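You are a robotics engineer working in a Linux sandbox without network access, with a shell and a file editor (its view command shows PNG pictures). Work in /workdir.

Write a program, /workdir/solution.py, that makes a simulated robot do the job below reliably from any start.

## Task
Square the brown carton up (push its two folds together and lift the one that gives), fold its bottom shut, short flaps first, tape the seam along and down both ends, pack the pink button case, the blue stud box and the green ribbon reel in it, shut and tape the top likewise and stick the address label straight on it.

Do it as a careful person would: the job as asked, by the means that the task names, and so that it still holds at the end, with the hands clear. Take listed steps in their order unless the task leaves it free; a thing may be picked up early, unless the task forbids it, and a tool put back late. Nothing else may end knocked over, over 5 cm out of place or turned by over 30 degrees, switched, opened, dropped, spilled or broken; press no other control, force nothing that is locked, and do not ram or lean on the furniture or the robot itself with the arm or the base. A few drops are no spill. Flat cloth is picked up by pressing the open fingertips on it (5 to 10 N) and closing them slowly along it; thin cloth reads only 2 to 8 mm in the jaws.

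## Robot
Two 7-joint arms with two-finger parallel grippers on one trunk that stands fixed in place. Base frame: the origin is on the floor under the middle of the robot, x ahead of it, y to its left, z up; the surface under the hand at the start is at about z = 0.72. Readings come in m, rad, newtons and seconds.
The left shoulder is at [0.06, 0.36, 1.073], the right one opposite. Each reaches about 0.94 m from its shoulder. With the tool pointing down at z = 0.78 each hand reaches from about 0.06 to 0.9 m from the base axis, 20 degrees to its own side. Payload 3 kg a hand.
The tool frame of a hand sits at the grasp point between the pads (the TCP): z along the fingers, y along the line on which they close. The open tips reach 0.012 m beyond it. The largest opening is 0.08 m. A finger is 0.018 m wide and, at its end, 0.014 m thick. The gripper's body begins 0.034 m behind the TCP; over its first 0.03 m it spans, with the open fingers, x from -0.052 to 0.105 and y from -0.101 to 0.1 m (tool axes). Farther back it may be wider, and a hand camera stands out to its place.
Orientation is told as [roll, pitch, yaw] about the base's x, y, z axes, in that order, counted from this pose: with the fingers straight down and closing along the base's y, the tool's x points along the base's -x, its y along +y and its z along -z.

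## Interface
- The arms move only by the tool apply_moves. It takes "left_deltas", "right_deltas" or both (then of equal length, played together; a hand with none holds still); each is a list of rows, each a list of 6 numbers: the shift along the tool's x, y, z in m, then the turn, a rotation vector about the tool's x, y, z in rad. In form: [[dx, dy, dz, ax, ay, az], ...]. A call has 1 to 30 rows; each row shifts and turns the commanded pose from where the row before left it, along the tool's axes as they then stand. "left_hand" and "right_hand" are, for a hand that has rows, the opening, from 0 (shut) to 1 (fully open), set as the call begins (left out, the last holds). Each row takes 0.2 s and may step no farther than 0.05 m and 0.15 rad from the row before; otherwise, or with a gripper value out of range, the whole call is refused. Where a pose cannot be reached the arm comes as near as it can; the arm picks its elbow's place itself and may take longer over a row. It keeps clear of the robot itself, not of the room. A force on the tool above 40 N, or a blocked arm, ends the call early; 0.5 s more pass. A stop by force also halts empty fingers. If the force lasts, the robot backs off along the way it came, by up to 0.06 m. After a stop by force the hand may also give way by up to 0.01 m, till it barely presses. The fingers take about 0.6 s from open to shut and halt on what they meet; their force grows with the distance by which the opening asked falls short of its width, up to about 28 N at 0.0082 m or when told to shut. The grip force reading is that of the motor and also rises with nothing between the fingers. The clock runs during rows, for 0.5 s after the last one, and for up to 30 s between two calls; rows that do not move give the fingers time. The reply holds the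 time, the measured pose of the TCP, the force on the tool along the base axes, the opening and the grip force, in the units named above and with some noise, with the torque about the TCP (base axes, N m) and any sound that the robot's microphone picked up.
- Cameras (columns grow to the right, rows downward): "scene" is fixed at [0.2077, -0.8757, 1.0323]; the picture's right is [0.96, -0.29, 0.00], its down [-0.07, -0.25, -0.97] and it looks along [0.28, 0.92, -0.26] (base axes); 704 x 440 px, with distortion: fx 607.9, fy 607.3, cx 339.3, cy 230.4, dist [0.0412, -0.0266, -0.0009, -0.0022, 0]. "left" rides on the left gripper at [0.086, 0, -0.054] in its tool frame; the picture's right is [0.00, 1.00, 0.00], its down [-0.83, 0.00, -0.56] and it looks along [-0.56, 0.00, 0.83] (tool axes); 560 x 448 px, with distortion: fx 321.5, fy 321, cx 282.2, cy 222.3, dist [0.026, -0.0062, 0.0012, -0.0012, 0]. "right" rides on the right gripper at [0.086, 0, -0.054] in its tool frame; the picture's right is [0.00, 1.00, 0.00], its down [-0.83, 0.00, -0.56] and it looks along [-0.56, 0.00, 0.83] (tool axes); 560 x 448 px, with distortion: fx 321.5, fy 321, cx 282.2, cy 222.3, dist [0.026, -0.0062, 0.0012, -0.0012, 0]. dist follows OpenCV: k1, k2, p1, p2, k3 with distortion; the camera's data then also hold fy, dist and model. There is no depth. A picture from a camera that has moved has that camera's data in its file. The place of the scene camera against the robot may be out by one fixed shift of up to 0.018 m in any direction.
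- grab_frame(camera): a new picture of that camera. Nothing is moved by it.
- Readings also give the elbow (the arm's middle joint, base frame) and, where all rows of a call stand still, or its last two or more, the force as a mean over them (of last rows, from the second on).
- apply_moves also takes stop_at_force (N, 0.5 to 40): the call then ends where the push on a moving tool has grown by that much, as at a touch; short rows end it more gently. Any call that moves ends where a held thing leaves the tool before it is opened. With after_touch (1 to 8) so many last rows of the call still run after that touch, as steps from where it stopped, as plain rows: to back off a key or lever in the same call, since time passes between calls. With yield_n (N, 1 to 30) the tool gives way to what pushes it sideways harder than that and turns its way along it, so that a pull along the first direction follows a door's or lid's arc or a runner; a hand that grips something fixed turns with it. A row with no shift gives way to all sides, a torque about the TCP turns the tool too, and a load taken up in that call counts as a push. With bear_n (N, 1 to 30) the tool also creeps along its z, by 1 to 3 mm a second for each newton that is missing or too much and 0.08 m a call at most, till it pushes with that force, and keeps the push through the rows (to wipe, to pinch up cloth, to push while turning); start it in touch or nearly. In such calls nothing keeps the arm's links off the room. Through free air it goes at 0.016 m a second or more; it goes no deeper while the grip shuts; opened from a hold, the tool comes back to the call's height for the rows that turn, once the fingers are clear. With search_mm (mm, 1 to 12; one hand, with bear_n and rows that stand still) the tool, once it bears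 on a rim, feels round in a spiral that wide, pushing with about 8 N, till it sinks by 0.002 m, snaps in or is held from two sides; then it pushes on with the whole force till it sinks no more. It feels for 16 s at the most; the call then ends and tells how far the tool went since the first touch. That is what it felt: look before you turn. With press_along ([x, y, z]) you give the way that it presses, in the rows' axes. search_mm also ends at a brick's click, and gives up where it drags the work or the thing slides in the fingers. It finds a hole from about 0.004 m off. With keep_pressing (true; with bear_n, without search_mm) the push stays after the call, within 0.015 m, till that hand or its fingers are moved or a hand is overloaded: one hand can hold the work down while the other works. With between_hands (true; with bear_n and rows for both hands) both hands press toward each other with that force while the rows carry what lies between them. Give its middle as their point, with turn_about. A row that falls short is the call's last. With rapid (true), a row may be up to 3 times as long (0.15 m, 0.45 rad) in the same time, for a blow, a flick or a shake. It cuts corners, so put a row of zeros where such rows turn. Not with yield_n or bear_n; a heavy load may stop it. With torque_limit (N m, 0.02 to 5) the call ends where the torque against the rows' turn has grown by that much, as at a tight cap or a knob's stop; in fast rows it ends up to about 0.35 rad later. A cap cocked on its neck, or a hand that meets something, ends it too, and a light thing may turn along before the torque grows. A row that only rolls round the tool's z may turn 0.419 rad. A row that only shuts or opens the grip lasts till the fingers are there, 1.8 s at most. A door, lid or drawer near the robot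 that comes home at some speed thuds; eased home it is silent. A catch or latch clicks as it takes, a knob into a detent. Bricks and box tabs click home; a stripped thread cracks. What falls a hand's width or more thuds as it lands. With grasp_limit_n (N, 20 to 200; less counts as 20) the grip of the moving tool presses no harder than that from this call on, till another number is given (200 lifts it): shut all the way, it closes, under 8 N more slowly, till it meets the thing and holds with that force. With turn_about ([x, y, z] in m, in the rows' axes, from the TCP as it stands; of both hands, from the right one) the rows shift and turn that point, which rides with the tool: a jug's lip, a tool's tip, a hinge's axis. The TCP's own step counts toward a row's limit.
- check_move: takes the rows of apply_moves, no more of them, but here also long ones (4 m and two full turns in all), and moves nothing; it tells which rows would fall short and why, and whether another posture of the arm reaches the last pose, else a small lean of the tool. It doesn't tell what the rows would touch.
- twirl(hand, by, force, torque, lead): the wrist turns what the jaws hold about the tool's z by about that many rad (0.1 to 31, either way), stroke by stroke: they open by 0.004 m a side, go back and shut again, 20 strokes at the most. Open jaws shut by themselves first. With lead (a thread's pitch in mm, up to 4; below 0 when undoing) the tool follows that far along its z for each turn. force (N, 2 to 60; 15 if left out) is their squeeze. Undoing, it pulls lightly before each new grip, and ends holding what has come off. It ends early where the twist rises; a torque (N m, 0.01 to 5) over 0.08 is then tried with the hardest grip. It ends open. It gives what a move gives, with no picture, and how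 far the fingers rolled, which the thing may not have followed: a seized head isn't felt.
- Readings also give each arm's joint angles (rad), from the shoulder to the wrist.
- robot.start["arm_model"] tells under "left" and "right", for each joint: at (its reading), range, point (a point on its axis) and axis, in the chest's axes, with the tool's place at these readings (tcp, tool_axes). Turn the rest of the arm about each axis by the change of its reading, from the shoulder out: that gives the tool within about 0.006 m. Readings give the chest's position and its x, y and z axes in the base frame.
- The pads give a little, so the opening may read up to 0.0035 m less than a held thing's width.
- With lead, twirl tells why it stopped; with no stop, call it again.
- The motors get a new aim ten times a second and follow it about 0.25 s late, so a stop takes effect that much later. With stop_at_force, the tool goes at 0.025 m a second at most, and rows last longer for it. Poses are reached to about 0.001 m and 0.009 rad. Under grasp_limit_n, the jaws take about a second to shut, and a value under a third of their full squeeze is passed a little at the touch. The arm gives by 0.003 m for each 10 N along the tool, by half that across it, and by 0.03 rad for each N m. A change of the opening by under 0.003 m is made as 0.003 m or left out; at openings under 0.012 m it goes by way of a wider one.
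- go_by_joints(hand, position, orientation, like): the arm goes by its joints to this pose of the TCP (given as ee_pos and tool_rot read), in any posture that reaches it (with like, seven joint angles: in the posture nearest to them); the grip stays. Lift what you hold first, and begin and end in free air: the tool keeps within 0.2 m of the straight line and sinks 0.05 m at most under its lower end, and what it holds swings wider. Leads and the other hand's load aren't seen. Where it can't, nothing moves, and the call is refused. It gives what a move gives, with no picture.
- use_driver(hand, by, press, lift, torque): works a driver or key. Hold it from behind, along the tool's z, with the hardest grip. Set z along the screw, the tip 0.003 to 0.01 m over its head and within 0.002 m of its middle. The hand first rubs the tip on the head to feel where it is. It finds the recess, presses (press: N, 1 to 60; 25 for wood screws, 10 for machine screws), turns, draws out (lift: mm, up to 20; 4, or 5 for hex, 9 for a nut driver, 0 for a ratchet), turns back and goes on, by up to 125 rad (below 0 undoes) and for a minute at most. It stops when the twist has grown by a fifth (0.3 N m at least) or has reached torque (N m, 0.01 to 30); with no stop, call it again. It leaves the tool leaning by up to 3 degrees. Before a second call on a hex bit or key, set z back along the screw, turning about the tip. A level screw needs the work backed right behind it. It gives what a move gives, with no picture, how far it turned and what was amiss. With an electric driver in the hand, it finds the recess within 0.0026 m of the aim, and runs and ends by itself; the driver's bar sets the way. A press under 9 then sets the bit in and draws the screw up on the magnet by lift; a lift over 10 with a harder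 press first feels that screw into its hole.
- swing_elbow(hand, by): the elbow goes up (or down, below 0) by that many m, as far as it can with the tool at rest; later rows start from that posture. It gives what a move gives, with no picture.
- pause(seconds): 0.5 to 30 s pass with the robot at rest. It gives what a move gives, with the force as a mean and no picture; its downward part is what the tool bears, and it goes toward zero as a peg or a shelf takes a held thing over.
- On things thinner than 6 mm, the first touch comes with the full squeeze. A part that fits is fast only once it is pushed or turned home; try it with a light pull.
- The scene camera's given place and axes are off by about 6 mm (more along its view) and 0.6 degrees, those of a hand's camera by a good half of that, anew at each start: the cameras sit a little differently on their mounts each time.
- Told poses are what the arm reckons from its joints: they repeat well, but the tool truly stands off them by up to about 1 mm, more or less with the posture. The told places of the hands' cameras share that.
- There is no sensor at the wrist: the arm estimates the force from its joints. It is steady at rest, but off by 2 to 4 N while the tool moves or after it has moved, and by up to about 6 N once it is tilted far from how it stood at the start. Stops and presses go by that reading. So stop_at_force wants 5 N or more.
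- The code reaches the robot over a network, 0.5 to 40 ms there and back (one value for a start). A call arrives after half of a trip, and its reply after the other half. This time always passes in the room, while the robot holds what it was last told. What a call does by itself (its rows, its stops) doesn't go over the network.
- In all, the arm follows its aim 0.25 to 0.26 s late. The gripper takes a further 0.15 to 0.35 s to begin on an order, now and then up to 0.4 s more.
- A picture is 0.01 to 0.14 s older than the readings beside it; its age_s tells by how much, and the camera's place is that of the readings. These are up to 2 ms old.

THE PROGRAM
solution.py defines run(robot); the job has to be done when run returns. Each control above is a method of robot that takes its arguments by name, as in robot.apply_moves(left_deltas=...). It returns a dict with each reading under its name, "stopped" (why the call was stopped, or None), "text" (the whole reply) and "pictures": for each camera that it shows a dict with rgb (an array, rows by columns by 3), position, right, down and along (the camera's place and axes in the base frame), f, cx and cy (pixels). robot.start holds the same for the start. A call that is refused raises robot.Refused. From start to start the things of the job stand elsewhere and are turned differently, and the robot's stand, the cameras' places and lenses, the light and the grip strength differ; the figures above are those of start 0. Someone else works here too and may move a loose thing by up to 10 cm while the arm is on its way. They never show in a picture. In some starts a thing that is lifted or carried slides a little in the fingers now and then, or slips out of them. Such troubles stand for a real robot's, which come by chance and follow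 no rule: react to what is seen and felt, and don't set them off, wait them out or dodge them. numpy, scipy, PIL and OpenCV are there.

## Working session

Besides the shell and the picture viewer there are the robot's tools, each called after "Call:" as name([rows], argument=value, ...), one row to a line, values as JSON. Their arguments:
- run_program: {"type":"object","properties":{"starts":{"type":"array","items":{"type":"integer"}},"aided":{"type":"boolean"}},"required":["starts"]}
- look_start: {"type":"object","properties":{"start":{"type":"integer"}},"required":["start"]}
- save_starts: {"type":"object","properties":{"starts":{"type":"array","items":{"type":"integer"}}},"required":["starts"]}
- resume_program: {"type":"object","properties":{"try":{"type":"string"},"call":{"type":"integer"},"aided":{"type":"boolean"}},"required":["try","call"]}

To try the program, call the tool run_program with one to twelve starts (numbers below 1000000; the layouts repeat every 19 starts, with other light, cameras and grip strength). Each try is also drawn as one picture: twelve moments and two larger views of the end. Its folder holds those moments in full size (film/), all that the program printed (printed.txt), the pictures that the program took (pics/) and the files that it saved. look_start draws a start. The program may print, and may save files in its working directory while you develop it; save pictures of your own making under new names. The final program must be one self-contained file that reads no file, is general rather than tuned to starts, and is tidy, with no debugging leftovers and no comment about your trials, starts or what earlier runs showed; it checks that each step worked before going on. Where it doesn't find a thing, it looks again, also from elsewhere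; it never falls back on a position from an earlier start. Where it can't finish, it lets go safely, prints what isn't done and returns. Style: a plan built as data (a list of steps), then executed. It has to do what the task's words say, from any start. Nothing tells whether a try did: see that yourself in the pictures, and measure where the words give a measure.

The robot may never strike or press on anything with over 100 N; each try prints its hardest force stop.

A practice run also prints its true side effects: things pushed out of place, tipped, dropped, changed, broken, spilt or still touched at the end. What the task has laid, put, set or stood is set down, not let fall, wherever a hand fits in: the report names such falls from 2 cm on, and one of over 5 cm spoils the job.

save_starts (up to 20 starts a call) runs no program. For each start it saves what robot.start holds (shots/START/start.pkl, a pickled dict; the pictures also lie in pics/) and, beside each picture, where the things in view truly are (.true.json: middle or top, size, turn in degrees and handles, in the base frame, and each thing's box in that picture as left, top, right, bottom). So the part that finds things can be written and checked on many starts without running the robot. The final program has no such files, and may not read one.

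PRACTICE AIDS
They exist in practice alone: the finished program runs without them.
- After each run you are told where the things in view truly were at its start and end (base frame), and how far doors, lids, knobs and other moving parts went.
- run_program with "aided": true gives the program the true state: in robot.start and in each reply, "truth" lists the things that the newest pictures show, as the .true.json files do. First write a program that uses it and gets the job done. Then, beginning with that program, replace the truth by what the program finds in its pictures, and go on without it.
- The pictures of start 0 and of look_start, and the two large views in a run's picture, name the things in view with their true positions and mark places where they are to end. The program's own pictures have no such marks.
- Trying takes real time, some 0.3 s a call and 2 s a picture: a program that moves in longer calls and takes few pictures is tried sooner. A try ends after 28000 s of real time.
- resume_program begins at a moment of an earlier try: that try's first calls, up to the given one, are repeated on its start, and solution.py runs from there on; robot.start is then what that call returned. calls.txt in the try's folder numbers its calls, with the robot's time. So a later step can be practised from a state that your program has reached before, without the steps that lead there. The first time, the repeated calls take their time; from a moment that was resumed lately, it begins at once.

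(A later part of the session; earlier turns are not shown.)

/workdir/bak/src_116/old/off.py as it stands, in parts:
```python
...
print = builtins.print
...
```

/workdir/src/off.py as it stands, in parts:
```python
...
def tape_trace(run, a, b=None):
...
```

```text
Could not take the tape gun: stopped in row 7 (right hand): the held thing left the tool; the commanded pose is now the measured one
Could not tape the top: the tape doesn't take all along the seam
Could not find the carton again: the carton is not to be seen
Could not take the tape gun: the carton is not to be seen
Could not take the tape gun: the carton is not to be seen
Could not take the tape gun: the carton is not to be seen
Not done: take the tape gun; tape the top; put the tape gun back; check the top tape; peel the label off; lay the label on the carton; press the label down

start 90: the program ran to its end; ended at 1218 s after 622 calls; force stops 0; side effects: none; picture: runs/116_start90/film.png
truly, at the start (base frame, m): brown carton middle [0.427, -0.12, 0.722], turned -90.0 degrees; pink button case middle [0.354, 0.155, 0.735], turned -18.0 degrees; brown carton inside top [0.385, -0.12, 0.793], turned -90.0 degrees; blue stud box middle [0.476, 0.058, 0.736], turned 97.0 degrees; green ribbon reel middle [0.59, -0.143, 0.734], turned -70.0 degrees; address label middle [0.557, 0.095, 0.795], turned -90.0 degrees; brown carton back top flap middle [0.511, -0.26, 0.731], turned to 0.0 degrees (shut 90.0, open 0.0); brown carton back wall middle [0.427, -0.26, 0.731], turned to 178.0 degrees (shut 90.0, open 0.0); brown carton right top flap middle [0.507, -0.295, 0.724], turned to -0.0 degrees (shut 90.0, open 0.0); brown carton right wall middle [0.427, -0.295, 0.724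], turned to 2.0 degrees (shut 90.0, open 0.0); label feeder middle [0.583, 0.095, 0.757], turned -90.0 degrees; brown carton back bottom flap middle [0.343, -0.26, 0.731], turned to 0.0 degrees (shut 90.0, open 0.0); brown carton right bottom flap middle [0.347, -0.295, 0.724], turned to -0.0 degrees (shut 90.0, open 0.0); brown carton front top flap middle [0.511, -0.12, 0.722], turned to 0.0 degrees (shut 90.0, open 0.0); red tape gun middle [0.461, -0.476, 0.749], turned 10.0 degrees; leaflet middle [0.743, -0.21, 0.853], turned -90.0 degrees
truly, at the end (base frame, m): brown carton middle [0.481, -0.212, 0.77], turned -111.0 degrees; address label middle [0.391, -0.174, 0.82], turned 159.0 degrees; brown carton right top flap middle [0.388, -0.253, 0.814], turned to 89.9 degrees (shut 90.0, open 0.0); red tape gun middle [0.462, -0.476, 0.749], turned 11.0 degrees; brown carton front top flap middle [0.448, -0.199, 0.818], turned to 90.3 degrees (shut 90.0, open 0.0); brown carton right wall middle [0.375, -0.286, 0.77], turned to 89.2 degrees (shut 90.0, open 0.0); brown carton back top flap middle [0.38, -0.174, 0.818], turned to 90.2 degrees (shut 90.0, open 0.0); blue thread cone middle [0.502, -0.66, 0.774], turned -90.0 degrees
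truly, parts that move: brown carton back top flap turns from 90 (shut) to 0 (open) degrees: 0 at the start, -102.4 to 90.3 on the way, 90.2 at the end; brown carton back wall turns from 90 (shut) to 0 (open) degrees: 178 at the start, 45.3 to 178 on the way, 90.8 at the end; brown carton right top flap turns from 90 (shut) to 0 (open) degrees: -0 at the start, -0 to 139.6 on the way, 89.9 at the end; brown carton right wall turns from 90 (shut) to 0 (open) degrees: 2 at the start, 2 to 134.7 on the way, 89.2 at the end; brown carton back bottom flap turns from 90 (shut) to 0 (open) degrees: 0 at the start, 0 to 90.6 on the way, 90 at the end; brown carton right bottom flap turns from 90 (shut) to 0 (open) degrees: -0 at the start, -0 to 160.9 on the way, 89.7 at the end; brown carton front top flap turns from 90 (shut) to 0 (open) degrees: 0 at the start, -102.4 to 90.3 on the way, 90.3 at the end; brown carton left top flap turns from 90 (shut) to 0 (open) degrees: 0 at the start, 0 to 142.1 on the way, 89.9 at the end
The carton is packed, taped and labelled.

start 91: the program ran to its end; ended at 1379 s after 689 calls; force stops 0; side effects: none; picture: runs/116_start91/film.png
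truly, at the start (base frame, m): pink button case middle [0.326, -0.024, 0.735], turned -61.0 degrees; brown carton inside top [0.319, -0.235, 0.793], turned -86.0 degrees; blue stud box middle [0.443, -0.007, 0.736], turned 131.0 degrees; green ribbon reel middle [0.574, -0.21, 0.734], turned -80.0 degrees; address label middle [0.546, 0.005, 0.795], turned -92.0 degrees; label feeder middle [0.572, 0.004, 0.757], turned -92.0 degrees; brown carton back top flap middle [0.454, -0.366, 0.731], turned to 0.0 degrees (shut 90.0, open 0.0); brown carton back wall middle [0.37, -0.372, 0.731], turned to 178.0 degrees (shut 90.0, open 0.0); red tape gun middle [0.448, -0.554, 0.749], turned 18.0 degrees; brown carton back bottom flap middle [0.287, -0.377, 0.731], turned to 0.0 degrees (shut 90.0, open 0.0); brown carton front top flap middle [0.445, -0.227, 0.722], turned to 0.0 degrees (shut 90.0, open 0.0); leaflet middle [0.743, -0.31, 0.853], turned -90.0 degrees; brown carton left top flap middle [0.439, -0.192, 0.728], turned to 0.0 degrees (shut 90.0, open 0.0); brown carton left wall middle [0.359, -0.197, 0.728], turned to 2.0 degrees (shut 90.0, open 0.0); brown carton front bottom flap middle [0.278, -0.238, 0.722], turned to 0.0 degrees (shut 90.0, open 0.0); brown carton left bottom flap middle [0.279, -0.202, 0.728], turned to 0.0 degrees (shut 90.0, open 0.0)
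truly, at the end (base frame, m): brown carton middle [0.472, -0.271, 0.77], turned -120.0 degrees; address label middle [0.39, -0.221, 0.82], turned 149.0 degrees; brown carton right top flap middle [0.374, -0.296, 0.814], turned to 89.9 degrees (shut 90.0, open 0.0); brown carton front top flap middle [0.442, -0.252, 0.818], turned to 90.3 degrees (shut 90.0, open 0.0); brown carton back top flap middle [0.378, -0.217, 0.818], turned to 90.2 degrees (shut 90.0, open 0.0); brown carton right wall middle [0.356, -0.327, 0.77], turned to 89.2 degrees (shut 90.0, open 0.0); red tape gun middle [0.448, -0.556, 0.749], turned 18.0 degrees; brown carton left top flap middle [0.446, -0.174, 0.814], turned to 89.9 degrees (shut 90.0, open 0.0); brown carton back wall middle [0.348, -0.199, 0.77], turned to 90.8 degrees (shut 90.0, open 0.0)
truly, parts that move: brown carton back top flap turns from 90 (shut) to 0 (open) degrees: 0 at the start, -101.9 to 90.3 on the way, 90.2 at the end; brown carton back wall turns from 90 (shut) to 0 (open) degrees: 178 at the start, 45.8 to 178 on the way, 90.8 at the end; brown carton back bottom flap turns from 90 (shut) to 0 (open) degrees: 0 at the start, 0 to 90.7 on the way, 90 at the end; brown carton front top flap turns from 90 (shut) to 0 (open) degrees: 0 at the start, -102.5 to 90.3 on the way, 90.3 at the end; brown carton left top flap turns from 90 (shut) to 0 (open) degrees: 0 at the start, 0 to 142.1 on the way, 89.9 at the end; brown carton left wall turns from 90 (shut) to 0 (open) degrees: 2 at the start, 2 to 134.2 on the way, 89.2 at the end; brown carton front bottom flap turns from 90 (shut) to 0 (open) degrees: 0 at the start, 0 to 90.7 on the way, 90 at the end; brown carton left bottom flap turns from 90 (shut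) to 0 (open) degrees: 0 at the start, 0 to 160.4 on the way, 89.7 at the end
The carton is packed, taped and labelled.

start 92: the program ran to its end; ended at 1284 s after 674 calls; force stops 2, the hardest at 42 N; side effects: none; picture: runs/116_start92/film.png
truly, at the start (base frame, m): brown carton middle [0.397, -0.105, 0.722], turned -84.0 degrees; pink button case middle [0.308, 0.106, 0.735], turned -179.0 degrees; brown carton inside top [0.356, -0.11, 0.793], turned -84.0 degrees; blue stud box middle [0.413, 0.121, 0.736], turned 164.0 degrees; green ribbon reel middle [0.577, 0.012, 0.734], turned -59.0 degrees; address label middle [0.585, 0.147, 0.795], turned -80.0 degrees; label feeder middle [0.611, 0.152, 0.757], turned -80.0 degrees; brown carton back top flap middle [0.496, -0.235, 0.731], turned to 0.0 degrees (shut 90.0, open 0.0); leaflet middle [0.743, -0.16, 0.853], turned -90.0 degrees; brown carton back wall middle [0.413, -0.244, 0.731], turned to 178.0 degrees (shut 90.0, open 0.0); red tape gun middle [0.463, -0.451, 0.749], turned 2.0 degrees; brown carton front top flap middle [0.481, -0.096, 0.722], turned to 0.0 degrees (shut 90.0, open 0.0); brown carton back bottom flap middle [0.33, -0.254, 0.731], turned to 0.0 degrees (shut 90.0, open 0.0); brown carton left top flap middle [0.473, -0.062, 0.728], turned to 0.0 degrees (shut 90.0, open 0.0); brown carton left wall middle [0.394, -0.07, 0.728], turned to 2.0 degrees (shut 90.0, open 0.0); red thread cone middle [0.582, -0.568, 0.774], turned -90.0 degrees
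truly, at the end (base frame, m): brown carton middle [0.473, -0.181, 0.77], turned -106.0 degrees; address label middle [0.378, -0.152, 0.82], turned 164.0 degrees; brown carton right top flap middle [0.383, -0.23, 0.814], turned to 89.9 degrees (shut 90.0, open 0.0); red tape gun middle [0.464, -0.453, 0.749], turned 2.0 degrees; brown carton right wall middle [0.373, -0.264, 0.77], turned to 89.2 degrees (shut 90.0, open 0.0); brown carton front top flap middle [0.438, -0.171, 0.818], turned to 90.3 degrees (shut 90.0, open 0.0); blue thread cone middle [0.502, -0.61, 0.774], turned -90.0 degrees; red thread cone middle [0.582, -0.568, 0.774], turned -90.0 degrees; brown carton back top flap middle [0.368, -0.152, 0.818], turned to 90.2 degrees (shut 90.0, open 0.0); rubber pad middle [0.412, -0.572, 0.724], turned -90.0 degrees
truly, parts that move: brown carton back top flap turns from 90 (shut) to 0 (open) degrees: 0 at the start, -103.1 to 90.3 on the way, 90.2 at the end; brown carton back wall turns from 90 (shut) to 0 (open) degrees: 178 at the start, 45.6 to 178 on the way, 90.8 at the end; brown carton front top flap turns from 90 (shut) to 0 (open) degrees: 0 at the start, -102.2 to 90.3 on the way, 90.3 at the end; brown carton back bottom flap turns from 90 (shut) to 0 (open) degrees: 0 at the start, 0 to 90.7 on the way, 90 at the end; brown carton left top flap turns from 90 (shut) to 0 (open) degrees: 0 at the start, 0 to 142.1 on the way, 89.9 at the end; brown carton left wall turns from 90 (shut) to 0 (open) degrees: 2 at the start, 2 to 134.4 on the way, 89.2 at the end; brown carton left bottom flap turns from 90 (shut) to 0 (open) degrees: 0 at the start, 0 to 160.3 on the way, 89.7 at the end; brown carton front bottom flap turns from 90 (shut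) to 0 (open) degrees: 0 at the start, 0 to 90.7 on the way, 90 at the end
Could not tape the bottom: stopped (right hand): the force on the tool passed its limit at 42 N (the readings are from after the stop); the commanded pose is now the measured one
Could not let go: stopped in row 11 (left hand): the force on the tool passed its limit at 40 N (the readings are from after the stop); the commanded pose is now the measured one
Could not take the tape gun: there is no room for the hands
The carton is packed, taped and labelled.

start 93: the program ran to its end; ended at 1277 s after 647 calls; force stops 0; side effects: none; picture: runs/116_start93/film.png
truly, at the start (base frame, m): brown carton middle [0.365, -0.133, 0.722], turned -75.0 degrees; pink button case middle [0.304, 0.114, 0.735], turned 92.0 degrees; brown carton inside top [0.325, -0.145, 0.793], turned -75.0 degrees; blue stud box middle [0.42, 0.055, 0.736], turned 4.0 degrees; green ribbon reel middle [0.578, -0.126, 0.734], turned -79.0 degrees; address label middle [0.602, 0.091, 0.795], turned -70.0 degrees; brown carton back top flap middle [0.483, -0.246, 0.731], turned to 0.0 degrees (shut 90.0, open 0.0); label feeder middle [0.626, 0.1, 0.757], turned -70.0 degrees; leaflet middle [0.743, -0.21, 0.853], turned -90.0 degrees; brown carton back wall middle [0.402, -0.268, 0.731], turned to 178.0 degrees (shut 90.0, open 0.0); red tape gun middle [0.435, -0.452, 0.749], turned 11.0 degrees; brown carton left top flap middle [0.433, -0.078, 0.728], turned to 0.0 degrees (shut 90.0, open 0.0); brown carton front top flap middle [0.446, -0.111, 0.722], turned to 0.0 degrees (shut 90.0, open 0.0); brown carton back bottom flap middle [0.321, -0.291, 0.731], turned to 0.0 degrees (shut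 90.0, open 0.0); brown carton left wall middle [0.356, -0.1, 0.728], turned to 2.0 degrees (shut 90.0, open 0.0); brown carton left bottom flap middle [0.279, -0.121, 0.728], turned to 0.0 degrees (shut 90.0, open 0.0)
truly, at the end (base frame, m): brown carton middle [0.452, -0.188, 0.77], turned -96.0 degrees; address label middle [0.357, -0.179, 0.82], turned 174.0 degrees; brown carton right top flap middle [0.373, -0.252, 0.814], turned to 89.9 degrees (shut 90.0, open 0.0); red tape gun middle [0.437, -0.454, 0.749], turned 12.0 degrees; brown carton right wall middle [0.369, -0.288, 0.77], turned to 89.2 degrees (shut 90.0, open 0.0); brown carton front top flap middle [0.417, -0.184, 0.818], turned to 90.3 degrees (shut 90.0, open 0.0); brown carton back top flap middle [0.345, -0.178, 0.818], turned to 90.2 degrees (shut 90.0, open 0.0); blue thread cone middle [0.502, -0.66, 0.774], turned -90.0 degrees
truly, parts that move: brown carton back top flap turns from 90 (shut) to 0 (open) degrees: 0 at the start, -102.4 to 90.3 on the way, 90.2 at the end; brown carton back wall turns from 90 (shut) to 0 (open) degrees: 178 at the start, 45 to 178 on the way, 90.8 at the end; brown carton left top flap turns from 90 (shut) to 0 (open) degrees: 0 at the start, 0 to 142 on the way, 89.9 at the end; brown carton front top flap turns from 90 (shut) to 0 (open) degrees: 0 at the start, -102.8 to 90.3 on the way, 90.3 at the end; brown carton back bottom flap turns from 90 (shut) to 0 (open) degrees: 0 at the start, 0 to 90.7 on the way, 90 at the end; brown carton left wall turns from 90 (shut) to 0 (open) degrees: 2 at the start, 2 to 135 on the way, 89.2 at the end; brown carton left bottom flap turns from 90 (shut) to 0 (open) degrees: 0 at the start, 0 to 160.6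 on the way, 89.7 at the end; brown carton front bottom flap turns from 90 (shut) to 0 (open) degrees: 0 at the start, 0 to 90.6 on the way, 90 at the end
The carton is packed, taped and labelled.

start 94: the program ran to its end; ended at 285 s after 158 calls; force stops 1, the hardest at 40 N; side effects: none; picture: runs/116_start94/film.png
truly, at the start (base frame, m): pink button case middle [0.363, 0.0, 0.735], turned 105.0 degrees; brown carton inside top [0.341, -0.225, 0.793], turned -56.0 degrees; blue stud box middle [0.45, 0.062, 0.736], turned -97.0 degrees; green ribbon reel middle [0.546, -0.101, 0.734], turned -62.0 degrees; address label middle [0.538, 0.064, 0.795], turned -90.0 degrees; label feeder middle [0.564, 0.064, 0.757], turned -90.0 degrees; brown carton back wall middle [0.455, -0.316, 0.731], turned to 178.0 degrees (shut 90.0, open 0.0); brown carton back bottom flap middle [0.386, -0.364, 0.731], turned to 0.0 degrees (shut 90.0, open 0.0); brown carton back top flap middle [0.524, -0.269, 0.731], turned to 0.0 degrees (shut 90.0, open 0.0); red tape gun middle [0.45, -0.548, 0.749], turned 5.0 degrees; brown carton left top flap middle [0.422, -0.127, 0.728], turned to 0.0 degrees (shut 90.0, open 0.0); brown carton front bottom flap middle [0.306, -0.248, 0.722], turned to 0.0 degrees (shut 90.0, open 0.0); brown carton front top flap middle [0.445, -0.153, 0.722], turned to 0.0 degrees (shut 90.0, open 0.0); brown carton left wall middle [0.356, -0.172, 0.728], turned to 2.0 degrees (shut 90.0, open 0.0); leaflet middle [0.746, -0.242, 0.853], turned -91.0 degrees; brown carton left bottom flap middle [0.29, -0.217, 0.728], turned to 0.0 degrees (shut 90.0, open 0.0)
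truly, at the end (base frame, m): brown carton middle [0.357, -0.116, 0.722], turned -87.0 degrees; pink button case middle [0.588, -0.42, 0.735], turned -166.0 degrees; brown carton inside top [0.315, -0.118, 0.793], turned -87.0 degrees; blue stud box middle [0.42, 0.035, 0.736], turned -96.0 degrees; green ribbon reel middle [0.606, -0.113, 0.734], turned -64.0 degrees; address label middle [0.538, 0.064, 0.795], turned -90.0 degrees; red tape gun middle [0.45, -0.548, 0.749], turned 5.0 degrees; brown carton right top flap middle [0.445, -0.287, 0.724], turned to -0.0 degrees (shut 90.0, open 0.0); brown carton right wall middle [0.365, -0.291, 0.724], turned to 2.0 degrees (shut 90.0, open 0.0)
truly, parts that move: brown carton back wall turns from 90 (shut) to 0 (open) degrees: 178 at the start, 178 to 178 on the way, 178 at the end; brown carton back bottom flap turns from 90 (shut) to 0 (open) degrees: 0 at the start, 0 to 0 on the way, 0 at the end; brown carton back top flap turns from 90 (shut) to 0 (open) degrees: 0 at the start, 0 to 0.5 on the way, 0.5 at the end; brown carton left top flap turns from 90 (shut) to 0 (open) degrees: 0 at the start, 0 to 0 on the way, 0 at the end; brown carton front bottom flap turns from 90 (shut) to 0 (open) degrees: 0 at the start, 0 to 0.1 on the way, 0.1 at the end; brown carton front top flap turns from 90 (shut) to 0 (open) degrees: 0 at the start, 0 to 0.1 on the way, 0.1 at the end; brown carton left wall turns from 90 (shut) to 0 (open) degrees: 2 at the start, 2 to 2 on the way, 2 at the end; brown carton left bottom flap turns from 90 (shut) to 0 (open) degrees: 0 at the start, 0 to 0 on the way, 0 at the end
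Could not move the goods out of the way: stopped in row 7 (left hand): the held thing left the tool; the commanded pose is now the measured one
Could not square the carton up: there is no room for the hands
Could not square the carton up: there is no room for the hands
Could not square the carton up: there is no room for the hands
Could not square the carton up: there is no room for the hands
Not done: square the carton up; stand it bottom up; fold the short bottom flaps in; fold the long bottom flaps down; take the tape gun; tape the bottom; put the tape gun back; check the bottom tape; set the carton straight; lay it on its side; stand it upright; spread the long top flaps; pack the pink button case; pack the blue stud box; pack the green ribbon reel; fold the short top flaps in; fold the long top flaps down; take the tape gun; tape the top; put the tape gun back; check the top tape; peel the label off; lay the label on the carton; press the label down
```

```bash
cd /workdir; for s in 87 94; do echo "--- $s"; cut -c1-200 runs/116_start$s/log.txt | head -60; done
```

```text
--- 87
== 0 @0 t=0 (0s) look the table over
   places 0.470 -0.086 3 | 0.482 -0.171 -32 | 0.522 -0.171 0 clutter ['0.62 -0.85 0.03 0.09', '0.61 -0.65 0.02 0.02', '0.68 -0.70 0.02 0.02', '0.69 -0.62 0.02 0.02', '0.44 -0.67 0.02 0.02', '0.50 -0.8
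== 1 @38 t=44 (345s) move the goods out of the way
   find 48 blue s0.50/0.15 off 2 1 -0.3   
== 2 @48 t=91 (456s) slide the flat carton to where there is room
   find 54 flat s0.34/1.19 off 0 0 0.0   
   find 69 flat s0.33/1.14 off 1 -2 -0.3   
== 3 @69 t=134 (526s) square the carton up
   room 69 -21
Could not square the carton up: there is no room for the hands
== 3 @69 t=134 (526s) square the carton up
   find 74 flat s0.33/1.14 off -0 0 -0.1   
   find 74 squared s0.13/0.09 off 7 118 -1.1 85  
   find 79 flat s0.33/1.14 off 0 0 0.2   
   room 79 -21
Could not square the carton up: there is no room for the hands
== 3 @79 t=142 (544s) square the carton up
   find 84 flat s0.33/1.14 off 0 0 0.0   
   find 84 squared s0.13/0.09 off 7 119 -1.2 86  
   find 89 flat s0.33/1.14 off -0 -0 -0.0   
   room 89 -21
Could not square the carton up: there is no room for the hands
== 3 @89 t=150 (562s) square the carton up
   find 94 flat s0.34/1.15 off 0 0 0.0   
   find 99 flat s0.34/1.15 off 0 0 0.0   
   room 99 -21
Could not square the carton up: there is no room for the hands
Not done: square the carton up; stand it bottom up; fold the short bottom flaps in; fold the long bottom flaps down; take the tape gun; tape the bottom; put the tape gun back; check the bottom tape; s
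== end @102 t=166 (590s) cpu 102 {'go_by_joints': 151, 'apply_moves': 58, 'grab_frame': 45}
--- 94
== 0 @0 t=0 (0s) look the table over
   places 0.355 -0.115 3 | 0.400 -0.225 -16 | 0.440 -0.225 0 clutter ['0.55 -0.89 0.09 0.05', '0.51 -0.70 0.02 0.02', '0.58 -0.74 0.02 0.02', '0.58 -0.66 0.02 0.02', '0.42 -0.76 0.02 0.02', '0.42 -0.6
== 1 @37 t=43 (265s) move the goods out of the way
   room 40 7
   find 53 pink s0.18/0.12 off -1 -0 -0.1   
   STOP 63 stopped in row 7 (left hand): the held thing left the tool; the commanded pose is now the measured one
Could not move the goods out of the way: stopped in row 7 (left hand): the held thing left the tool; the commanded pose is now the measured one
== 1 @65 t=134 (429s) move the goods out of the way
   find 71 pink s0.19/0.13 off 0 -0 -0.3   
   find 75 blue s0.45/0.14 off -0 0 -0.3   
   find 78 green s0.46/0.07 off 30 -15   
   STOP 83 stopped in row 4 (left hand): the force on the tool passed its limit at 40 N (the readings are from after the stop); the commanded pose is now the measured one
   find 89 green s0.52/0.08 off -2 -0   
   find 100 blue s0.45/0.14 off -0 -1 -0.3   
== 2 @100 t=201 (566s) slide the flat carton to where there is room
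   find 106 flat s0.38/1.18 off 1 1 0.0   
   find 123 flat s0.42/1.29 off 3 -2 -0.4   
== 3 @123 t=249 (642s) square the carton up
   room 123 -9
Could not square the carton up: there is no room for the hands
== 3 @123 t=249 (643s) square the carton up
   find 128 flat s0.42/1.28 off 0 0 -0.0   
   find 133 flat s0.42/1.29 off 0 0 -0.0   
   room 133 -9
Could not square the carton up: there is no room for the hands
== 3 @133 t=257 (664s) square the carton up
   find 138 flat s0.42/1.27 off -0 -0 0.0   
   find 143 flat s0.42/1.27 off -0 0 -0.0   
   room 143 -9
Could not square the carton up: there is no room for the hands
== 3 @143 t=266 (684s) square the carton up
   find 148 flat s0.43/1.29 off 0 -0 -0.0   
   find 153 flat s0.42/1.28 off -0 -0 0.0   
   room 153 -9
Could not square the carton up: there is no room for the hands
Not done: square the carton up; stand it bottom up; fold the short bottom flaps in; fold the long bottom flaps down; take the tape gun; tape the bottom; put the tape gun back; check the bottom tape; s
== end @158 t=285 (721s) cpu 89 {'go_by_joints': 228, 'apply_moves': 133, 'grab_frame': 66, 'pause': 6}
```

```bash
cd /workdir; echo --- 89; sed -n '/== 19 /,$p' runs/116_start89/log.txt | cut -c1-200 | head -70; echo --- 92;  sed -n '/== 7 /,/== 11 /p' runs/116_start92/log.txt | cut -c1-200; echo --- 83;  sed -n '/== 20 /,/== 24 /p' runs/116_start83/log.txt | cut -c1-200
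```

```text
--- 89
== 19 @462 t=886 (1908s) fold the long top flaps down
   find 480 carton s0.28/1.01 off 2 2 0.1 48 46 88 88 89  
== 20 @480 t=926 (1990s) take the tape gun
   find 485 tape s0.45/0.28 off 0 -1 -0.1   
   STOP 494 stopped in row 7 (right hand): the held thing left the tool; the commanded pose is now the measured one
Could not take the tape gun: stopped in row 7 (right hand): the held thing left the tool; the commanded pose is now the measured one
== 20 @494 t=952 (2031s) take the tape gun
   find 499 carton s0.27/0.96 off -0 -0 -0.1 47 46 87 88 90  
   find 503 tape s0.45/0.29 off -23 -26 -0.9   
   find 522 tape s0.45/0.28 off 0 -1 -0.3   
== 21 @531 t=1013 (2146s) tape the top
   find 539 held s0.35/0.08 off -2 -1 0.3   
   [552] l p=0.462 -0.245 0.841 e=1.4 -2.2 10.4 F=2.3 -2.2 19.5 g=0.08
   felt 1 2.7
   find 566 carton s0.19/0.20 off -10 -28 -4.1 90 91 90 90 90  
   ROLL 569 ['rip']
Could not tape the top: the tape doesn't take all along the seam
   heard 570 ['snap', 'thud', 'thud', 'thud']
   find 575 carton s0.09/-0.01 off -94 75 -4.1 90 87 90 90 87 NONE 
   find 578 carton s0.06/-0.12 off -126 74 -13.1 91 92 90 90 84 NONE 
   find 581 carton s0.04/-0.27 off -78 123 -5.1 90 90 90 90 92 NONE 
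Could not find the carton again: the carton is not to be seen
== 20 @590 t=1127 (2467s) take the tape gun
   find 595 carton s0.09/-0.04 off -88 84 28.3 92 89 90 90 84 NONE 
   find 600 carton s0.06/-0.36 off -74 117 19.2 94 93 90 90 87 NONE 
   find 605 carton s0.07/-0.36 off -101 100 26.8 95 96 90 90 91 NONE 
Could not take the tape gun: the carton is not to be seen
== 20 @605 t=1144 (2506s) take the tape gun
   find 610 carton s0.09/-0.02 off -88 85 27.9 93 89 90 90 84 NONE 
   find 615 carton s0.05/-0.40 off -74 118 19.7 93 93 90 90 87 NONE 
   find 620 carton s0.07/-0.36 off -100 100 26.9 94 95 90 90 91 NONE 
Could not take the tape gun: the carton is not to be seen
== 20 @620 t=1160 (2538s) take the tape gun
   find 625 carton s0.09/-0.04 off -89 84 28.4 93 88 90 90 84 NONE 
   find 630 carton s0.05/-0.38 off -75 119 19.2 94 93 90 90 87 NONE 
   find 635 carton s0.07/-0.31 off -104 103 28.2 93 95 90 90 84 NONE 
Could not take the tape gun: the carton is not to be seen
Not done: take the tape gun; tape the top; put the tape gun back; check the top tape; peel the label off; lay the label on the carton; press the label down
== end @638 t=1183 (2579s) cpu 166 {'go_by_joints': 925, 'apply_moves': 960, 'grab_frame': 158, 'pause': 133}
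--- 92
== 7 @144 t=288 (706s) take the tape gun
   find 149 tape s0.43/0.23 off -1 -2 -0.9   
== 8 @159 t=318 (756s) tape the bottom
   find 167 held s0.53/0.11 off -0 -1 -0.2   
   STOP 177 stopped (right hand): the force on the tool passed its limit at 42 N (the readings are from after the stop); the commanded pose is now the measured one
Could not tape the bottom: stopped (right hand): the force on the tool passed its limit at 42 N (the readings are from after the stop); the commanded pose is now the measured one
   STOP 178 stopped in row 11 (left hand): the force on the tool passed its limit at 40 N (the readings are from after the stop); the commanded pose is now the measured one
Could not let go: stopped in row 11 (left hand): the force on the tool passed its limit at 40 N (the readings are from after the stop); the commanded pose is now the measured one
== 7 @178 t=356 (848s) take the tape gun
   travel 183 left 1 off 0.30
   find 185 carton s0.26/0.56 off 0 0 -0.0 54 52 96 96 88  
   room 185 -1000
Could not take the tape gun: there is no room for the hands
   travel 187 left 1 off 0.29
   find 190 carton s0.26/0.58 off -0 0 0.1 54 52 95 95 88  
== 7 @199 t=392 (932s) take the tape gun
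   find 202 tape s0.45/0.28 off 13 -2 -0.3   
== 8 @211 t=414 (968s) tape the bottom
   find 219 held s0.52/0.11 off -0 -4 -0.7   
   felt 1 0.6
   find 247 carton s0.21/0.30 off -1 -3 -0.3 90 91 90 90 89  
   heard 263 ['snap']
== 9 @266 t=525 (1234s) put the tape gun back
   REFUSED 270 go_by_joints: it found no way there; nothing moved right -1.79 -0.17 1.52 2.36 0.75 1.36 -0.72
   REFUSED 271 go_by_joints: it found no way there; nothing moved right -1.96 -0.74 1.40 2.47 1.01 1.08 -1.43
   REFUSED 272 go_by_joints: it found no way there; nothing moved right -1.98 -0.27 1.60 2.65 0.54 0.80 -0.91
   find 283 tape s0.46/0.29 off 0 -3 -0.6   
   find 289 pink s0.14/0.06 off -2 0 0.3   
   find 292 blue s0.49/0.15 off 0 -0 -0.3   
   find 295 green s0.55/0.08 off 0 -0   
== 10 @295 t=576 (1330s) check the bottom tape
   find 300 carton s0.25/0.75 off -2 2 0.7 84 86 90 90 88  
   tape 305 1.00 1.00 1.00
== 11 @305 t=587 (1351s) set the carton straight
--- 83
== 20 @513 t=1005 (2079s) take the tape gun
   find 518 tape s0.45/0.29 off -0 0 -0.1   
== 21 @527 t=1031 (2127s) tape the top
   find 534 held s0.33/0.07 off -1 -0 0.3   
   [545] l p=0.461 -0.219 0.841 e=1.6 -2.4 10.5 F=-0.4 2.2 19.2 g=0.0799
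   heard 547 ['snap']
   DAB 548 0.123 -0.043 106.000 1 ['rip', 'snap', 'rip'] 36.3 0.0218
   heard 550 ['snap']
   DAB 551 0.123 -0.014 106.000 1 ['snap', 'rip'] 36.6 0.0218
Could not tape the top: the roller doesn't lay tape on the lid
   heard 557 ['snap']
   [557] l p=0.443 -0.220 0.935 e=-0.2 -2.2 -9.6 F=-1.2 0.1 -1.1 g=0.0798
   find 564 carton s0.28/0.54 off -11 -9 -5.2 43 46 85 86 89  
   travel 566 right 1 off 0.24
== 20 @573 t=1109 (2332s) take the tape gun
   find 577 tape s0.46/0.29 off -0 -1 -0.4   
== 21 @586 t=1130 (2371s) tape the top
   find 592 held s0.31/0.06 off -0 1 0.7   
   felt 1 1.0
   find 616 carton s0.27/0.42 off -0 -0 0.4 91 90 90 90 90  
   ROLL 619 ['rip', 'rip', 'rip', 'rip', 'rip', 'rip', 'rip', 'rip', 'rip', 'rip', 'rip']
   heard 631 ['snap']
== 22 @634 t=1228 (2685s) put the tape gun back
   find 648 tape s0.46/0.29 off 0 -1 -0.4   
== 23 @648 t=1250 (2731s) check the top tape
   find 653 carton s0.26/0.73 off 1 1 -0.6 86 84 90 89 89  
   travel 654 left 1 off 0.26
   tape 658 1.00 1.00 1.00
== 24 @658 t=1262 (2753s) peel the label off
```

```bash
cd /workdir; cat > /tmp/a.py <<'E'
exec(open('/workdir/src/off.py').read())
print('89'); tape_trace('116_start89', 531, 572)
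print('83'); tape_trace('116_start83', 527, 560)
print('92'); tape_trace('116_start92', 159, 180)
E
python3 /tmp/a.py 2>&1 | cut -c1-170; sed -n 1,60p src/off.py | cut -c1-200
```

```text
89
538 roller -0 136 42 aim 136 42 slope 96 F 2 -0 -2 g 0.022 FL -0 0 1 
550 roller 0 136 40 aim 136 40 slope 96 F 3 -1 -4 g 0.022 FL 2 -0 -2 
551 roller 1 136 40 aim 136 40 slope 96 F 3 -1 -4 g 0.022 FL 2 -1 10 
552 roller 0 136 40 aim 136 40 slope 96 F 3 -1 -4 g 0.022 FL 3 -1 20 
553 roller 0 124 -43 aim 124 -42 slope 106 F 3 -1 -4 g 0.022 FL 2 -1 19 
554 roller 1 120 -44 aim 112 -43 slope 104 F 2 5 -3 g 0.022 FL 2 -2 20 rip
555 roller 1 123 -43 aim 124 -43 slope 106 F 3 -2 -2 g 0.022 FL 2 -2 19 
556 roller 0 124 -14 aim 123 -14 slope 106 F 1 -1 -4 g 0.022 FL 3 -2 18 
557 roller 1 119 -15 aim 112 -14 slope 104 F 3 5 -2 g 0.022 FL 4 -3 17 rip
558 roller 0 123 -14 aim 124 -14 slope 106 F 2 -2 -3 g 0.022 FL 3 -2 17 
559 roller 0 107 15 aim 100 16 slope 93 F 2 7 -2 g 0.022 FL 4 -5 17 
560 roller 1 106 9 aim 100 9 slope 93 F 4 5 -0 g 0.0223 FL 3 -3 10 rip
561 roller 0 90 9 aim 80 6 slope 83 F 2 8 4 g 0.0238 FL 5 -4 8 
562 roller 0 81 7 aim 80 6 slope 85 F 3 3 -0 g 0.022 FL 2 -2 -1 
565 roller 0 81 7 aim 80 6 slope 85 F 3 1 1 g 0.022 FL 2 -1 0 
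567 roller -6 29 6 aim 30 6 slope 64 F 4 1 -3 g 0.022 FL 1 -1 -1 
568 roller -11 -37 6 aim -37 6 slope 46 F 3 2 -1 g 0.022 FL 1 -1 -1 
569 roller -17 -115 7 aim -115 7 slope 38 F 3 3 -1 g 0.022 FL -0 -1 -2 
570 roller -17 -116 107 aim -115 107 slope 38 F 2 1 -4 g 0.022 FL -0 -1 -1 snap, thud, thud, thud
83
533 roller -0 137 40 aim 136 41 slope 96 F 0 -2 -4 g 0.0218 FL -1 -1 0 
543 roller -0 136 40 aim 136 40 slope 96 F -1 -4 -6 g 0.0218 FL -2 -1 0 
544 roller -0 136 40 aim 136 40 slope 96 F -1 -4 -6 g 0.0218 FL -1 1 9 
545 roller -0 136 40 aim 136 40 slope 96 F -1 -4 -6 g 0.0218 FL -2 2 19 
546 roller 1 123 -43 aim 123 -43 slope 106 F -1 -2 -5 g 0.0218 FL -1 1 19 
547 roller -0 120 -44 aim 112 -43 slope 104 F -0 4 -4 g 0.022 FL 0 -0 18 rip, snap, rip
548 roller -0 124 -43 aim 124 -43 slope 106 F -1 -2 -5 g 0.0218 FL 1 -1 18 
549 roller -1 123 -15 aim 123 -14 slope 106 F -1 -2 -7 g 0.0218 FL 1 -0 18 
550 roller -0 119 -15 aim 113 -14 slope 105 F -4 3 -5 g 0.0218 FL 1 -1 18 snap, rip
551 roller -0 123 -14 aim 124 -14 slope 106 F -1 -3 -5 g 0.0218 FL -0 -0 17 
552 roller -0 108 15 aim 100 16 slope 93 F -1 4 -4 g 0.022 FL 1 -2 17 
553 roller 0 109 11 aim 100 9 slope 93 F -0 6 2 g 0.0221 FL -1 1 17 
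554 roller 0 109 10 aim 100 8 slope 93 F -1 6 2 g 0.0221 FL -0 1 16 
555 roller 1 109 8 aim 109 8 slope 93 F -1 6 1 g 0.0221 FL -1 0 16 
556 roller 1 109 8 aim 109 8 slope 93 F -1 6 1 g 0.0221 FL -0 0 16 
557 roller 1 104 106 aim 109 108 slope 95 F -1 -3 -6 g 0.0218 FL -1 -1 -1 snap
92
166 roller -1 137 40 aim 136 40 slope 96 F -0 1 -5 g 0.0218 FL -4 1 1 
178 roller 4 135 112 aim 135 112 slope 95 F 1 0 -3 g 0.0218 FL -1 1 0 
"""offline helpers: exec(open('/workdir/src/off.py').read())"""
import os, sys, builtins, pickle, glob, time
os.makedirs('/tmp/off', exist_ok=True); os.chdir('/tmp/off')
for f in sorted(glob.glob('/workdir/src/[a-w]_*.py')): exec(compile(open(f).read(), f, 'exec'))
np.set_printoptions(precision=4, suppress=True, linewidth=160)
def fm(v, k=3): return ' '.join('%.*f' % (k, x) for x in np.ravel(v))
class Fake:
    class Refused(Exception): pass
    def __init__(s, start): s.start = start
def rig_at(run, n):
    d = glob.glob('/workdir/runs/%s*' % run)[0]
    return Rig(Fake(pickle.load(open(d + '/reps.pkl', 'rb'))[n]))
TRUTH = pickle.load(open('/workdir/src/truth19.pkl', 'rb'))
def truth_room(rig, L):
    rig.obstacles['table'] = [Box(shift(L[0] - 0.2, L[1] - 0.6, 0.62), vec(0.29, 1.01, 0.1))]
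    rig.obstacles['leaflet'] = leaflet_boxes(shift(L[0] - 0.098, L[1], 0.72))
    rig.obstacles['clutter'] = [Box(shift(L[0] + x, L[1] + y, 0.72), vec(0.022, 0.022, 0.11)) for x, y in ((-0.161, -0.408), (-0.241, -0.45), (-0.161, -0.493))]
def true_frames(T):
    F = lambda n, z, a=0: place(*T[n]['centre'][:2], z, T[n]['yaw'] + a)
    out = {n: F(n, 0.72 + h[2]) for n, h in GOODS.items() if n in T}
    if 'red tape gun' in T: out['gun'] = F('red tape gun', 0.749) @ shift(0.1415, -0.0505)
    if 'address label' in T: out['label'] = F('address label', 0.795, 90)
    if 'brown carton' in T: out['flat'] = F('brown carton', 0.72, 90)
    return out
def fake_rig(st):
    rig = rig_at('078', 520); T = TRUTH[st]
    for h in HANDS: rig.reading[h + '_joint angles'] = list(REST); rig.aim[h] = tool_pose(h, REST); rig.reading[h + '_finger_gap'] = 0.08
    rig.L = T['leaflet']['centre']; truth_room(rig, rig.L); rig.F = true_frames(T)
    rig.obstacles['gun'] = gun_boxes(rig.F['gun']); rig.obstacles['feeder'] = feeder_boxes(rig.F['label'])
    return rig
def explain(rig, motion, keep=()):
    if motion is None: return 'unreachable'
    room, goals = rig.rate(motion, keep); work = motion.work; paths = paths_of(motion.legs)
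    if goals is None: return 'unreachable'
    steps = subdivide({h: p[0] for h, p in paths.items()}, paths, 0.03, 0.14); out = []; B = {}
    for h in paths:
        on = subdivide({h: paths[h][-1]}, {h: motion.onward.get(h, paths[h][-1:])}, 0.03, 0.14)[h]
        q = follow(h, goals.get(h, rig.joints(h)), steps[h] + on)[0]; b = rig.balls(h, q, rig.widest(h, motion)); n = len(b); B[h] = b[:len(steps[h]) + 1]
        for name, boxes in rig.obstacles.items():
            hi = WRIST_BALLS if name in work else ARM_BALLS + len(HAND_BALLS) if (name == 'table' and work) else b.shape[1]
            g = box_gap(b[:, BASE_BALLS:hi, None], boxes); k = np.unravel_index(g.argmin(), g.shape); out.append((g.min(), '%s:%s b%d @%d%%' % (h[0], name, k[1] + BASE_BALLS, 100 * k[0] / n)))
        g = own_gap(b); out.append((g.min(), '%s:own @%d%%' % (h[0], 100 * g.argmin() / n)))
        mg = joint_margin(q).min(); sw = np.abs(np.diff(q, axis=0)).max(); extra = locals().get('extra', '') + (' [%s m%.2f s%.1f]' % (h[0], mg, sw) if mg < 0.1 or sw > 0.5 else '')
    if len(paths) == 2: g = ball_gap(B['left'], B['right']) - ARMS_APART; out.append((g.min(), 'arms @%d%%' % (100 * g.argmin() / len(g))))
    return '; '.join('%d %s' % (1000 * g, t) for g, t in sorted(out)[:2]) + extra
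def ev(rig, boxes, motions, gun=False, **k):
    rig.obstacles['carton'] = boxes; g = rig.obstacles['gun']
    if gun: rig.load['right'] = load_balls('tape gun', GUN_GRIP); del rig.obstacles['gun']; rig.reading['right_finger_gap'] = 0.022
    r, q, m = rig.choose(motions, **k); rig.last = (m, explain(rig, m) if getattr(rig, 'loud', 0) else '')
    rig.load['right'] = NOTHING; rig.obstacles['gun'] = g; rig.reading['right_finger_gap'] = 0.08
    return r
def sv(rig, c, f, *a, **k): return ev(rig, standing_boxes(c), f(c, *a), **k)
def ogrid(title, xs, ys, fs):
    print(title, '  cols y =', fm(ys, 2))
    for x in xs: print('  x=%.2f ' % x + ' | '.join(' '.join(('%3d' % max(-99, 1000 * r) if r > -0.9 else '  .') for r in (f(x, y) for y in ys)) for f in fs), flush=True)
class _U(pickle.Unpickler):
    def persistent_load(self, i): return None if i[0] == 'rig' else globals()[i[0]](*i[1])
import io
def loads(b): return _U(io.BytesIO(b)).load()
def data(run): return loads(open(glob.glob('/workdir/runs/%s/data.pkl' % run)[0], 'rb').read())
```

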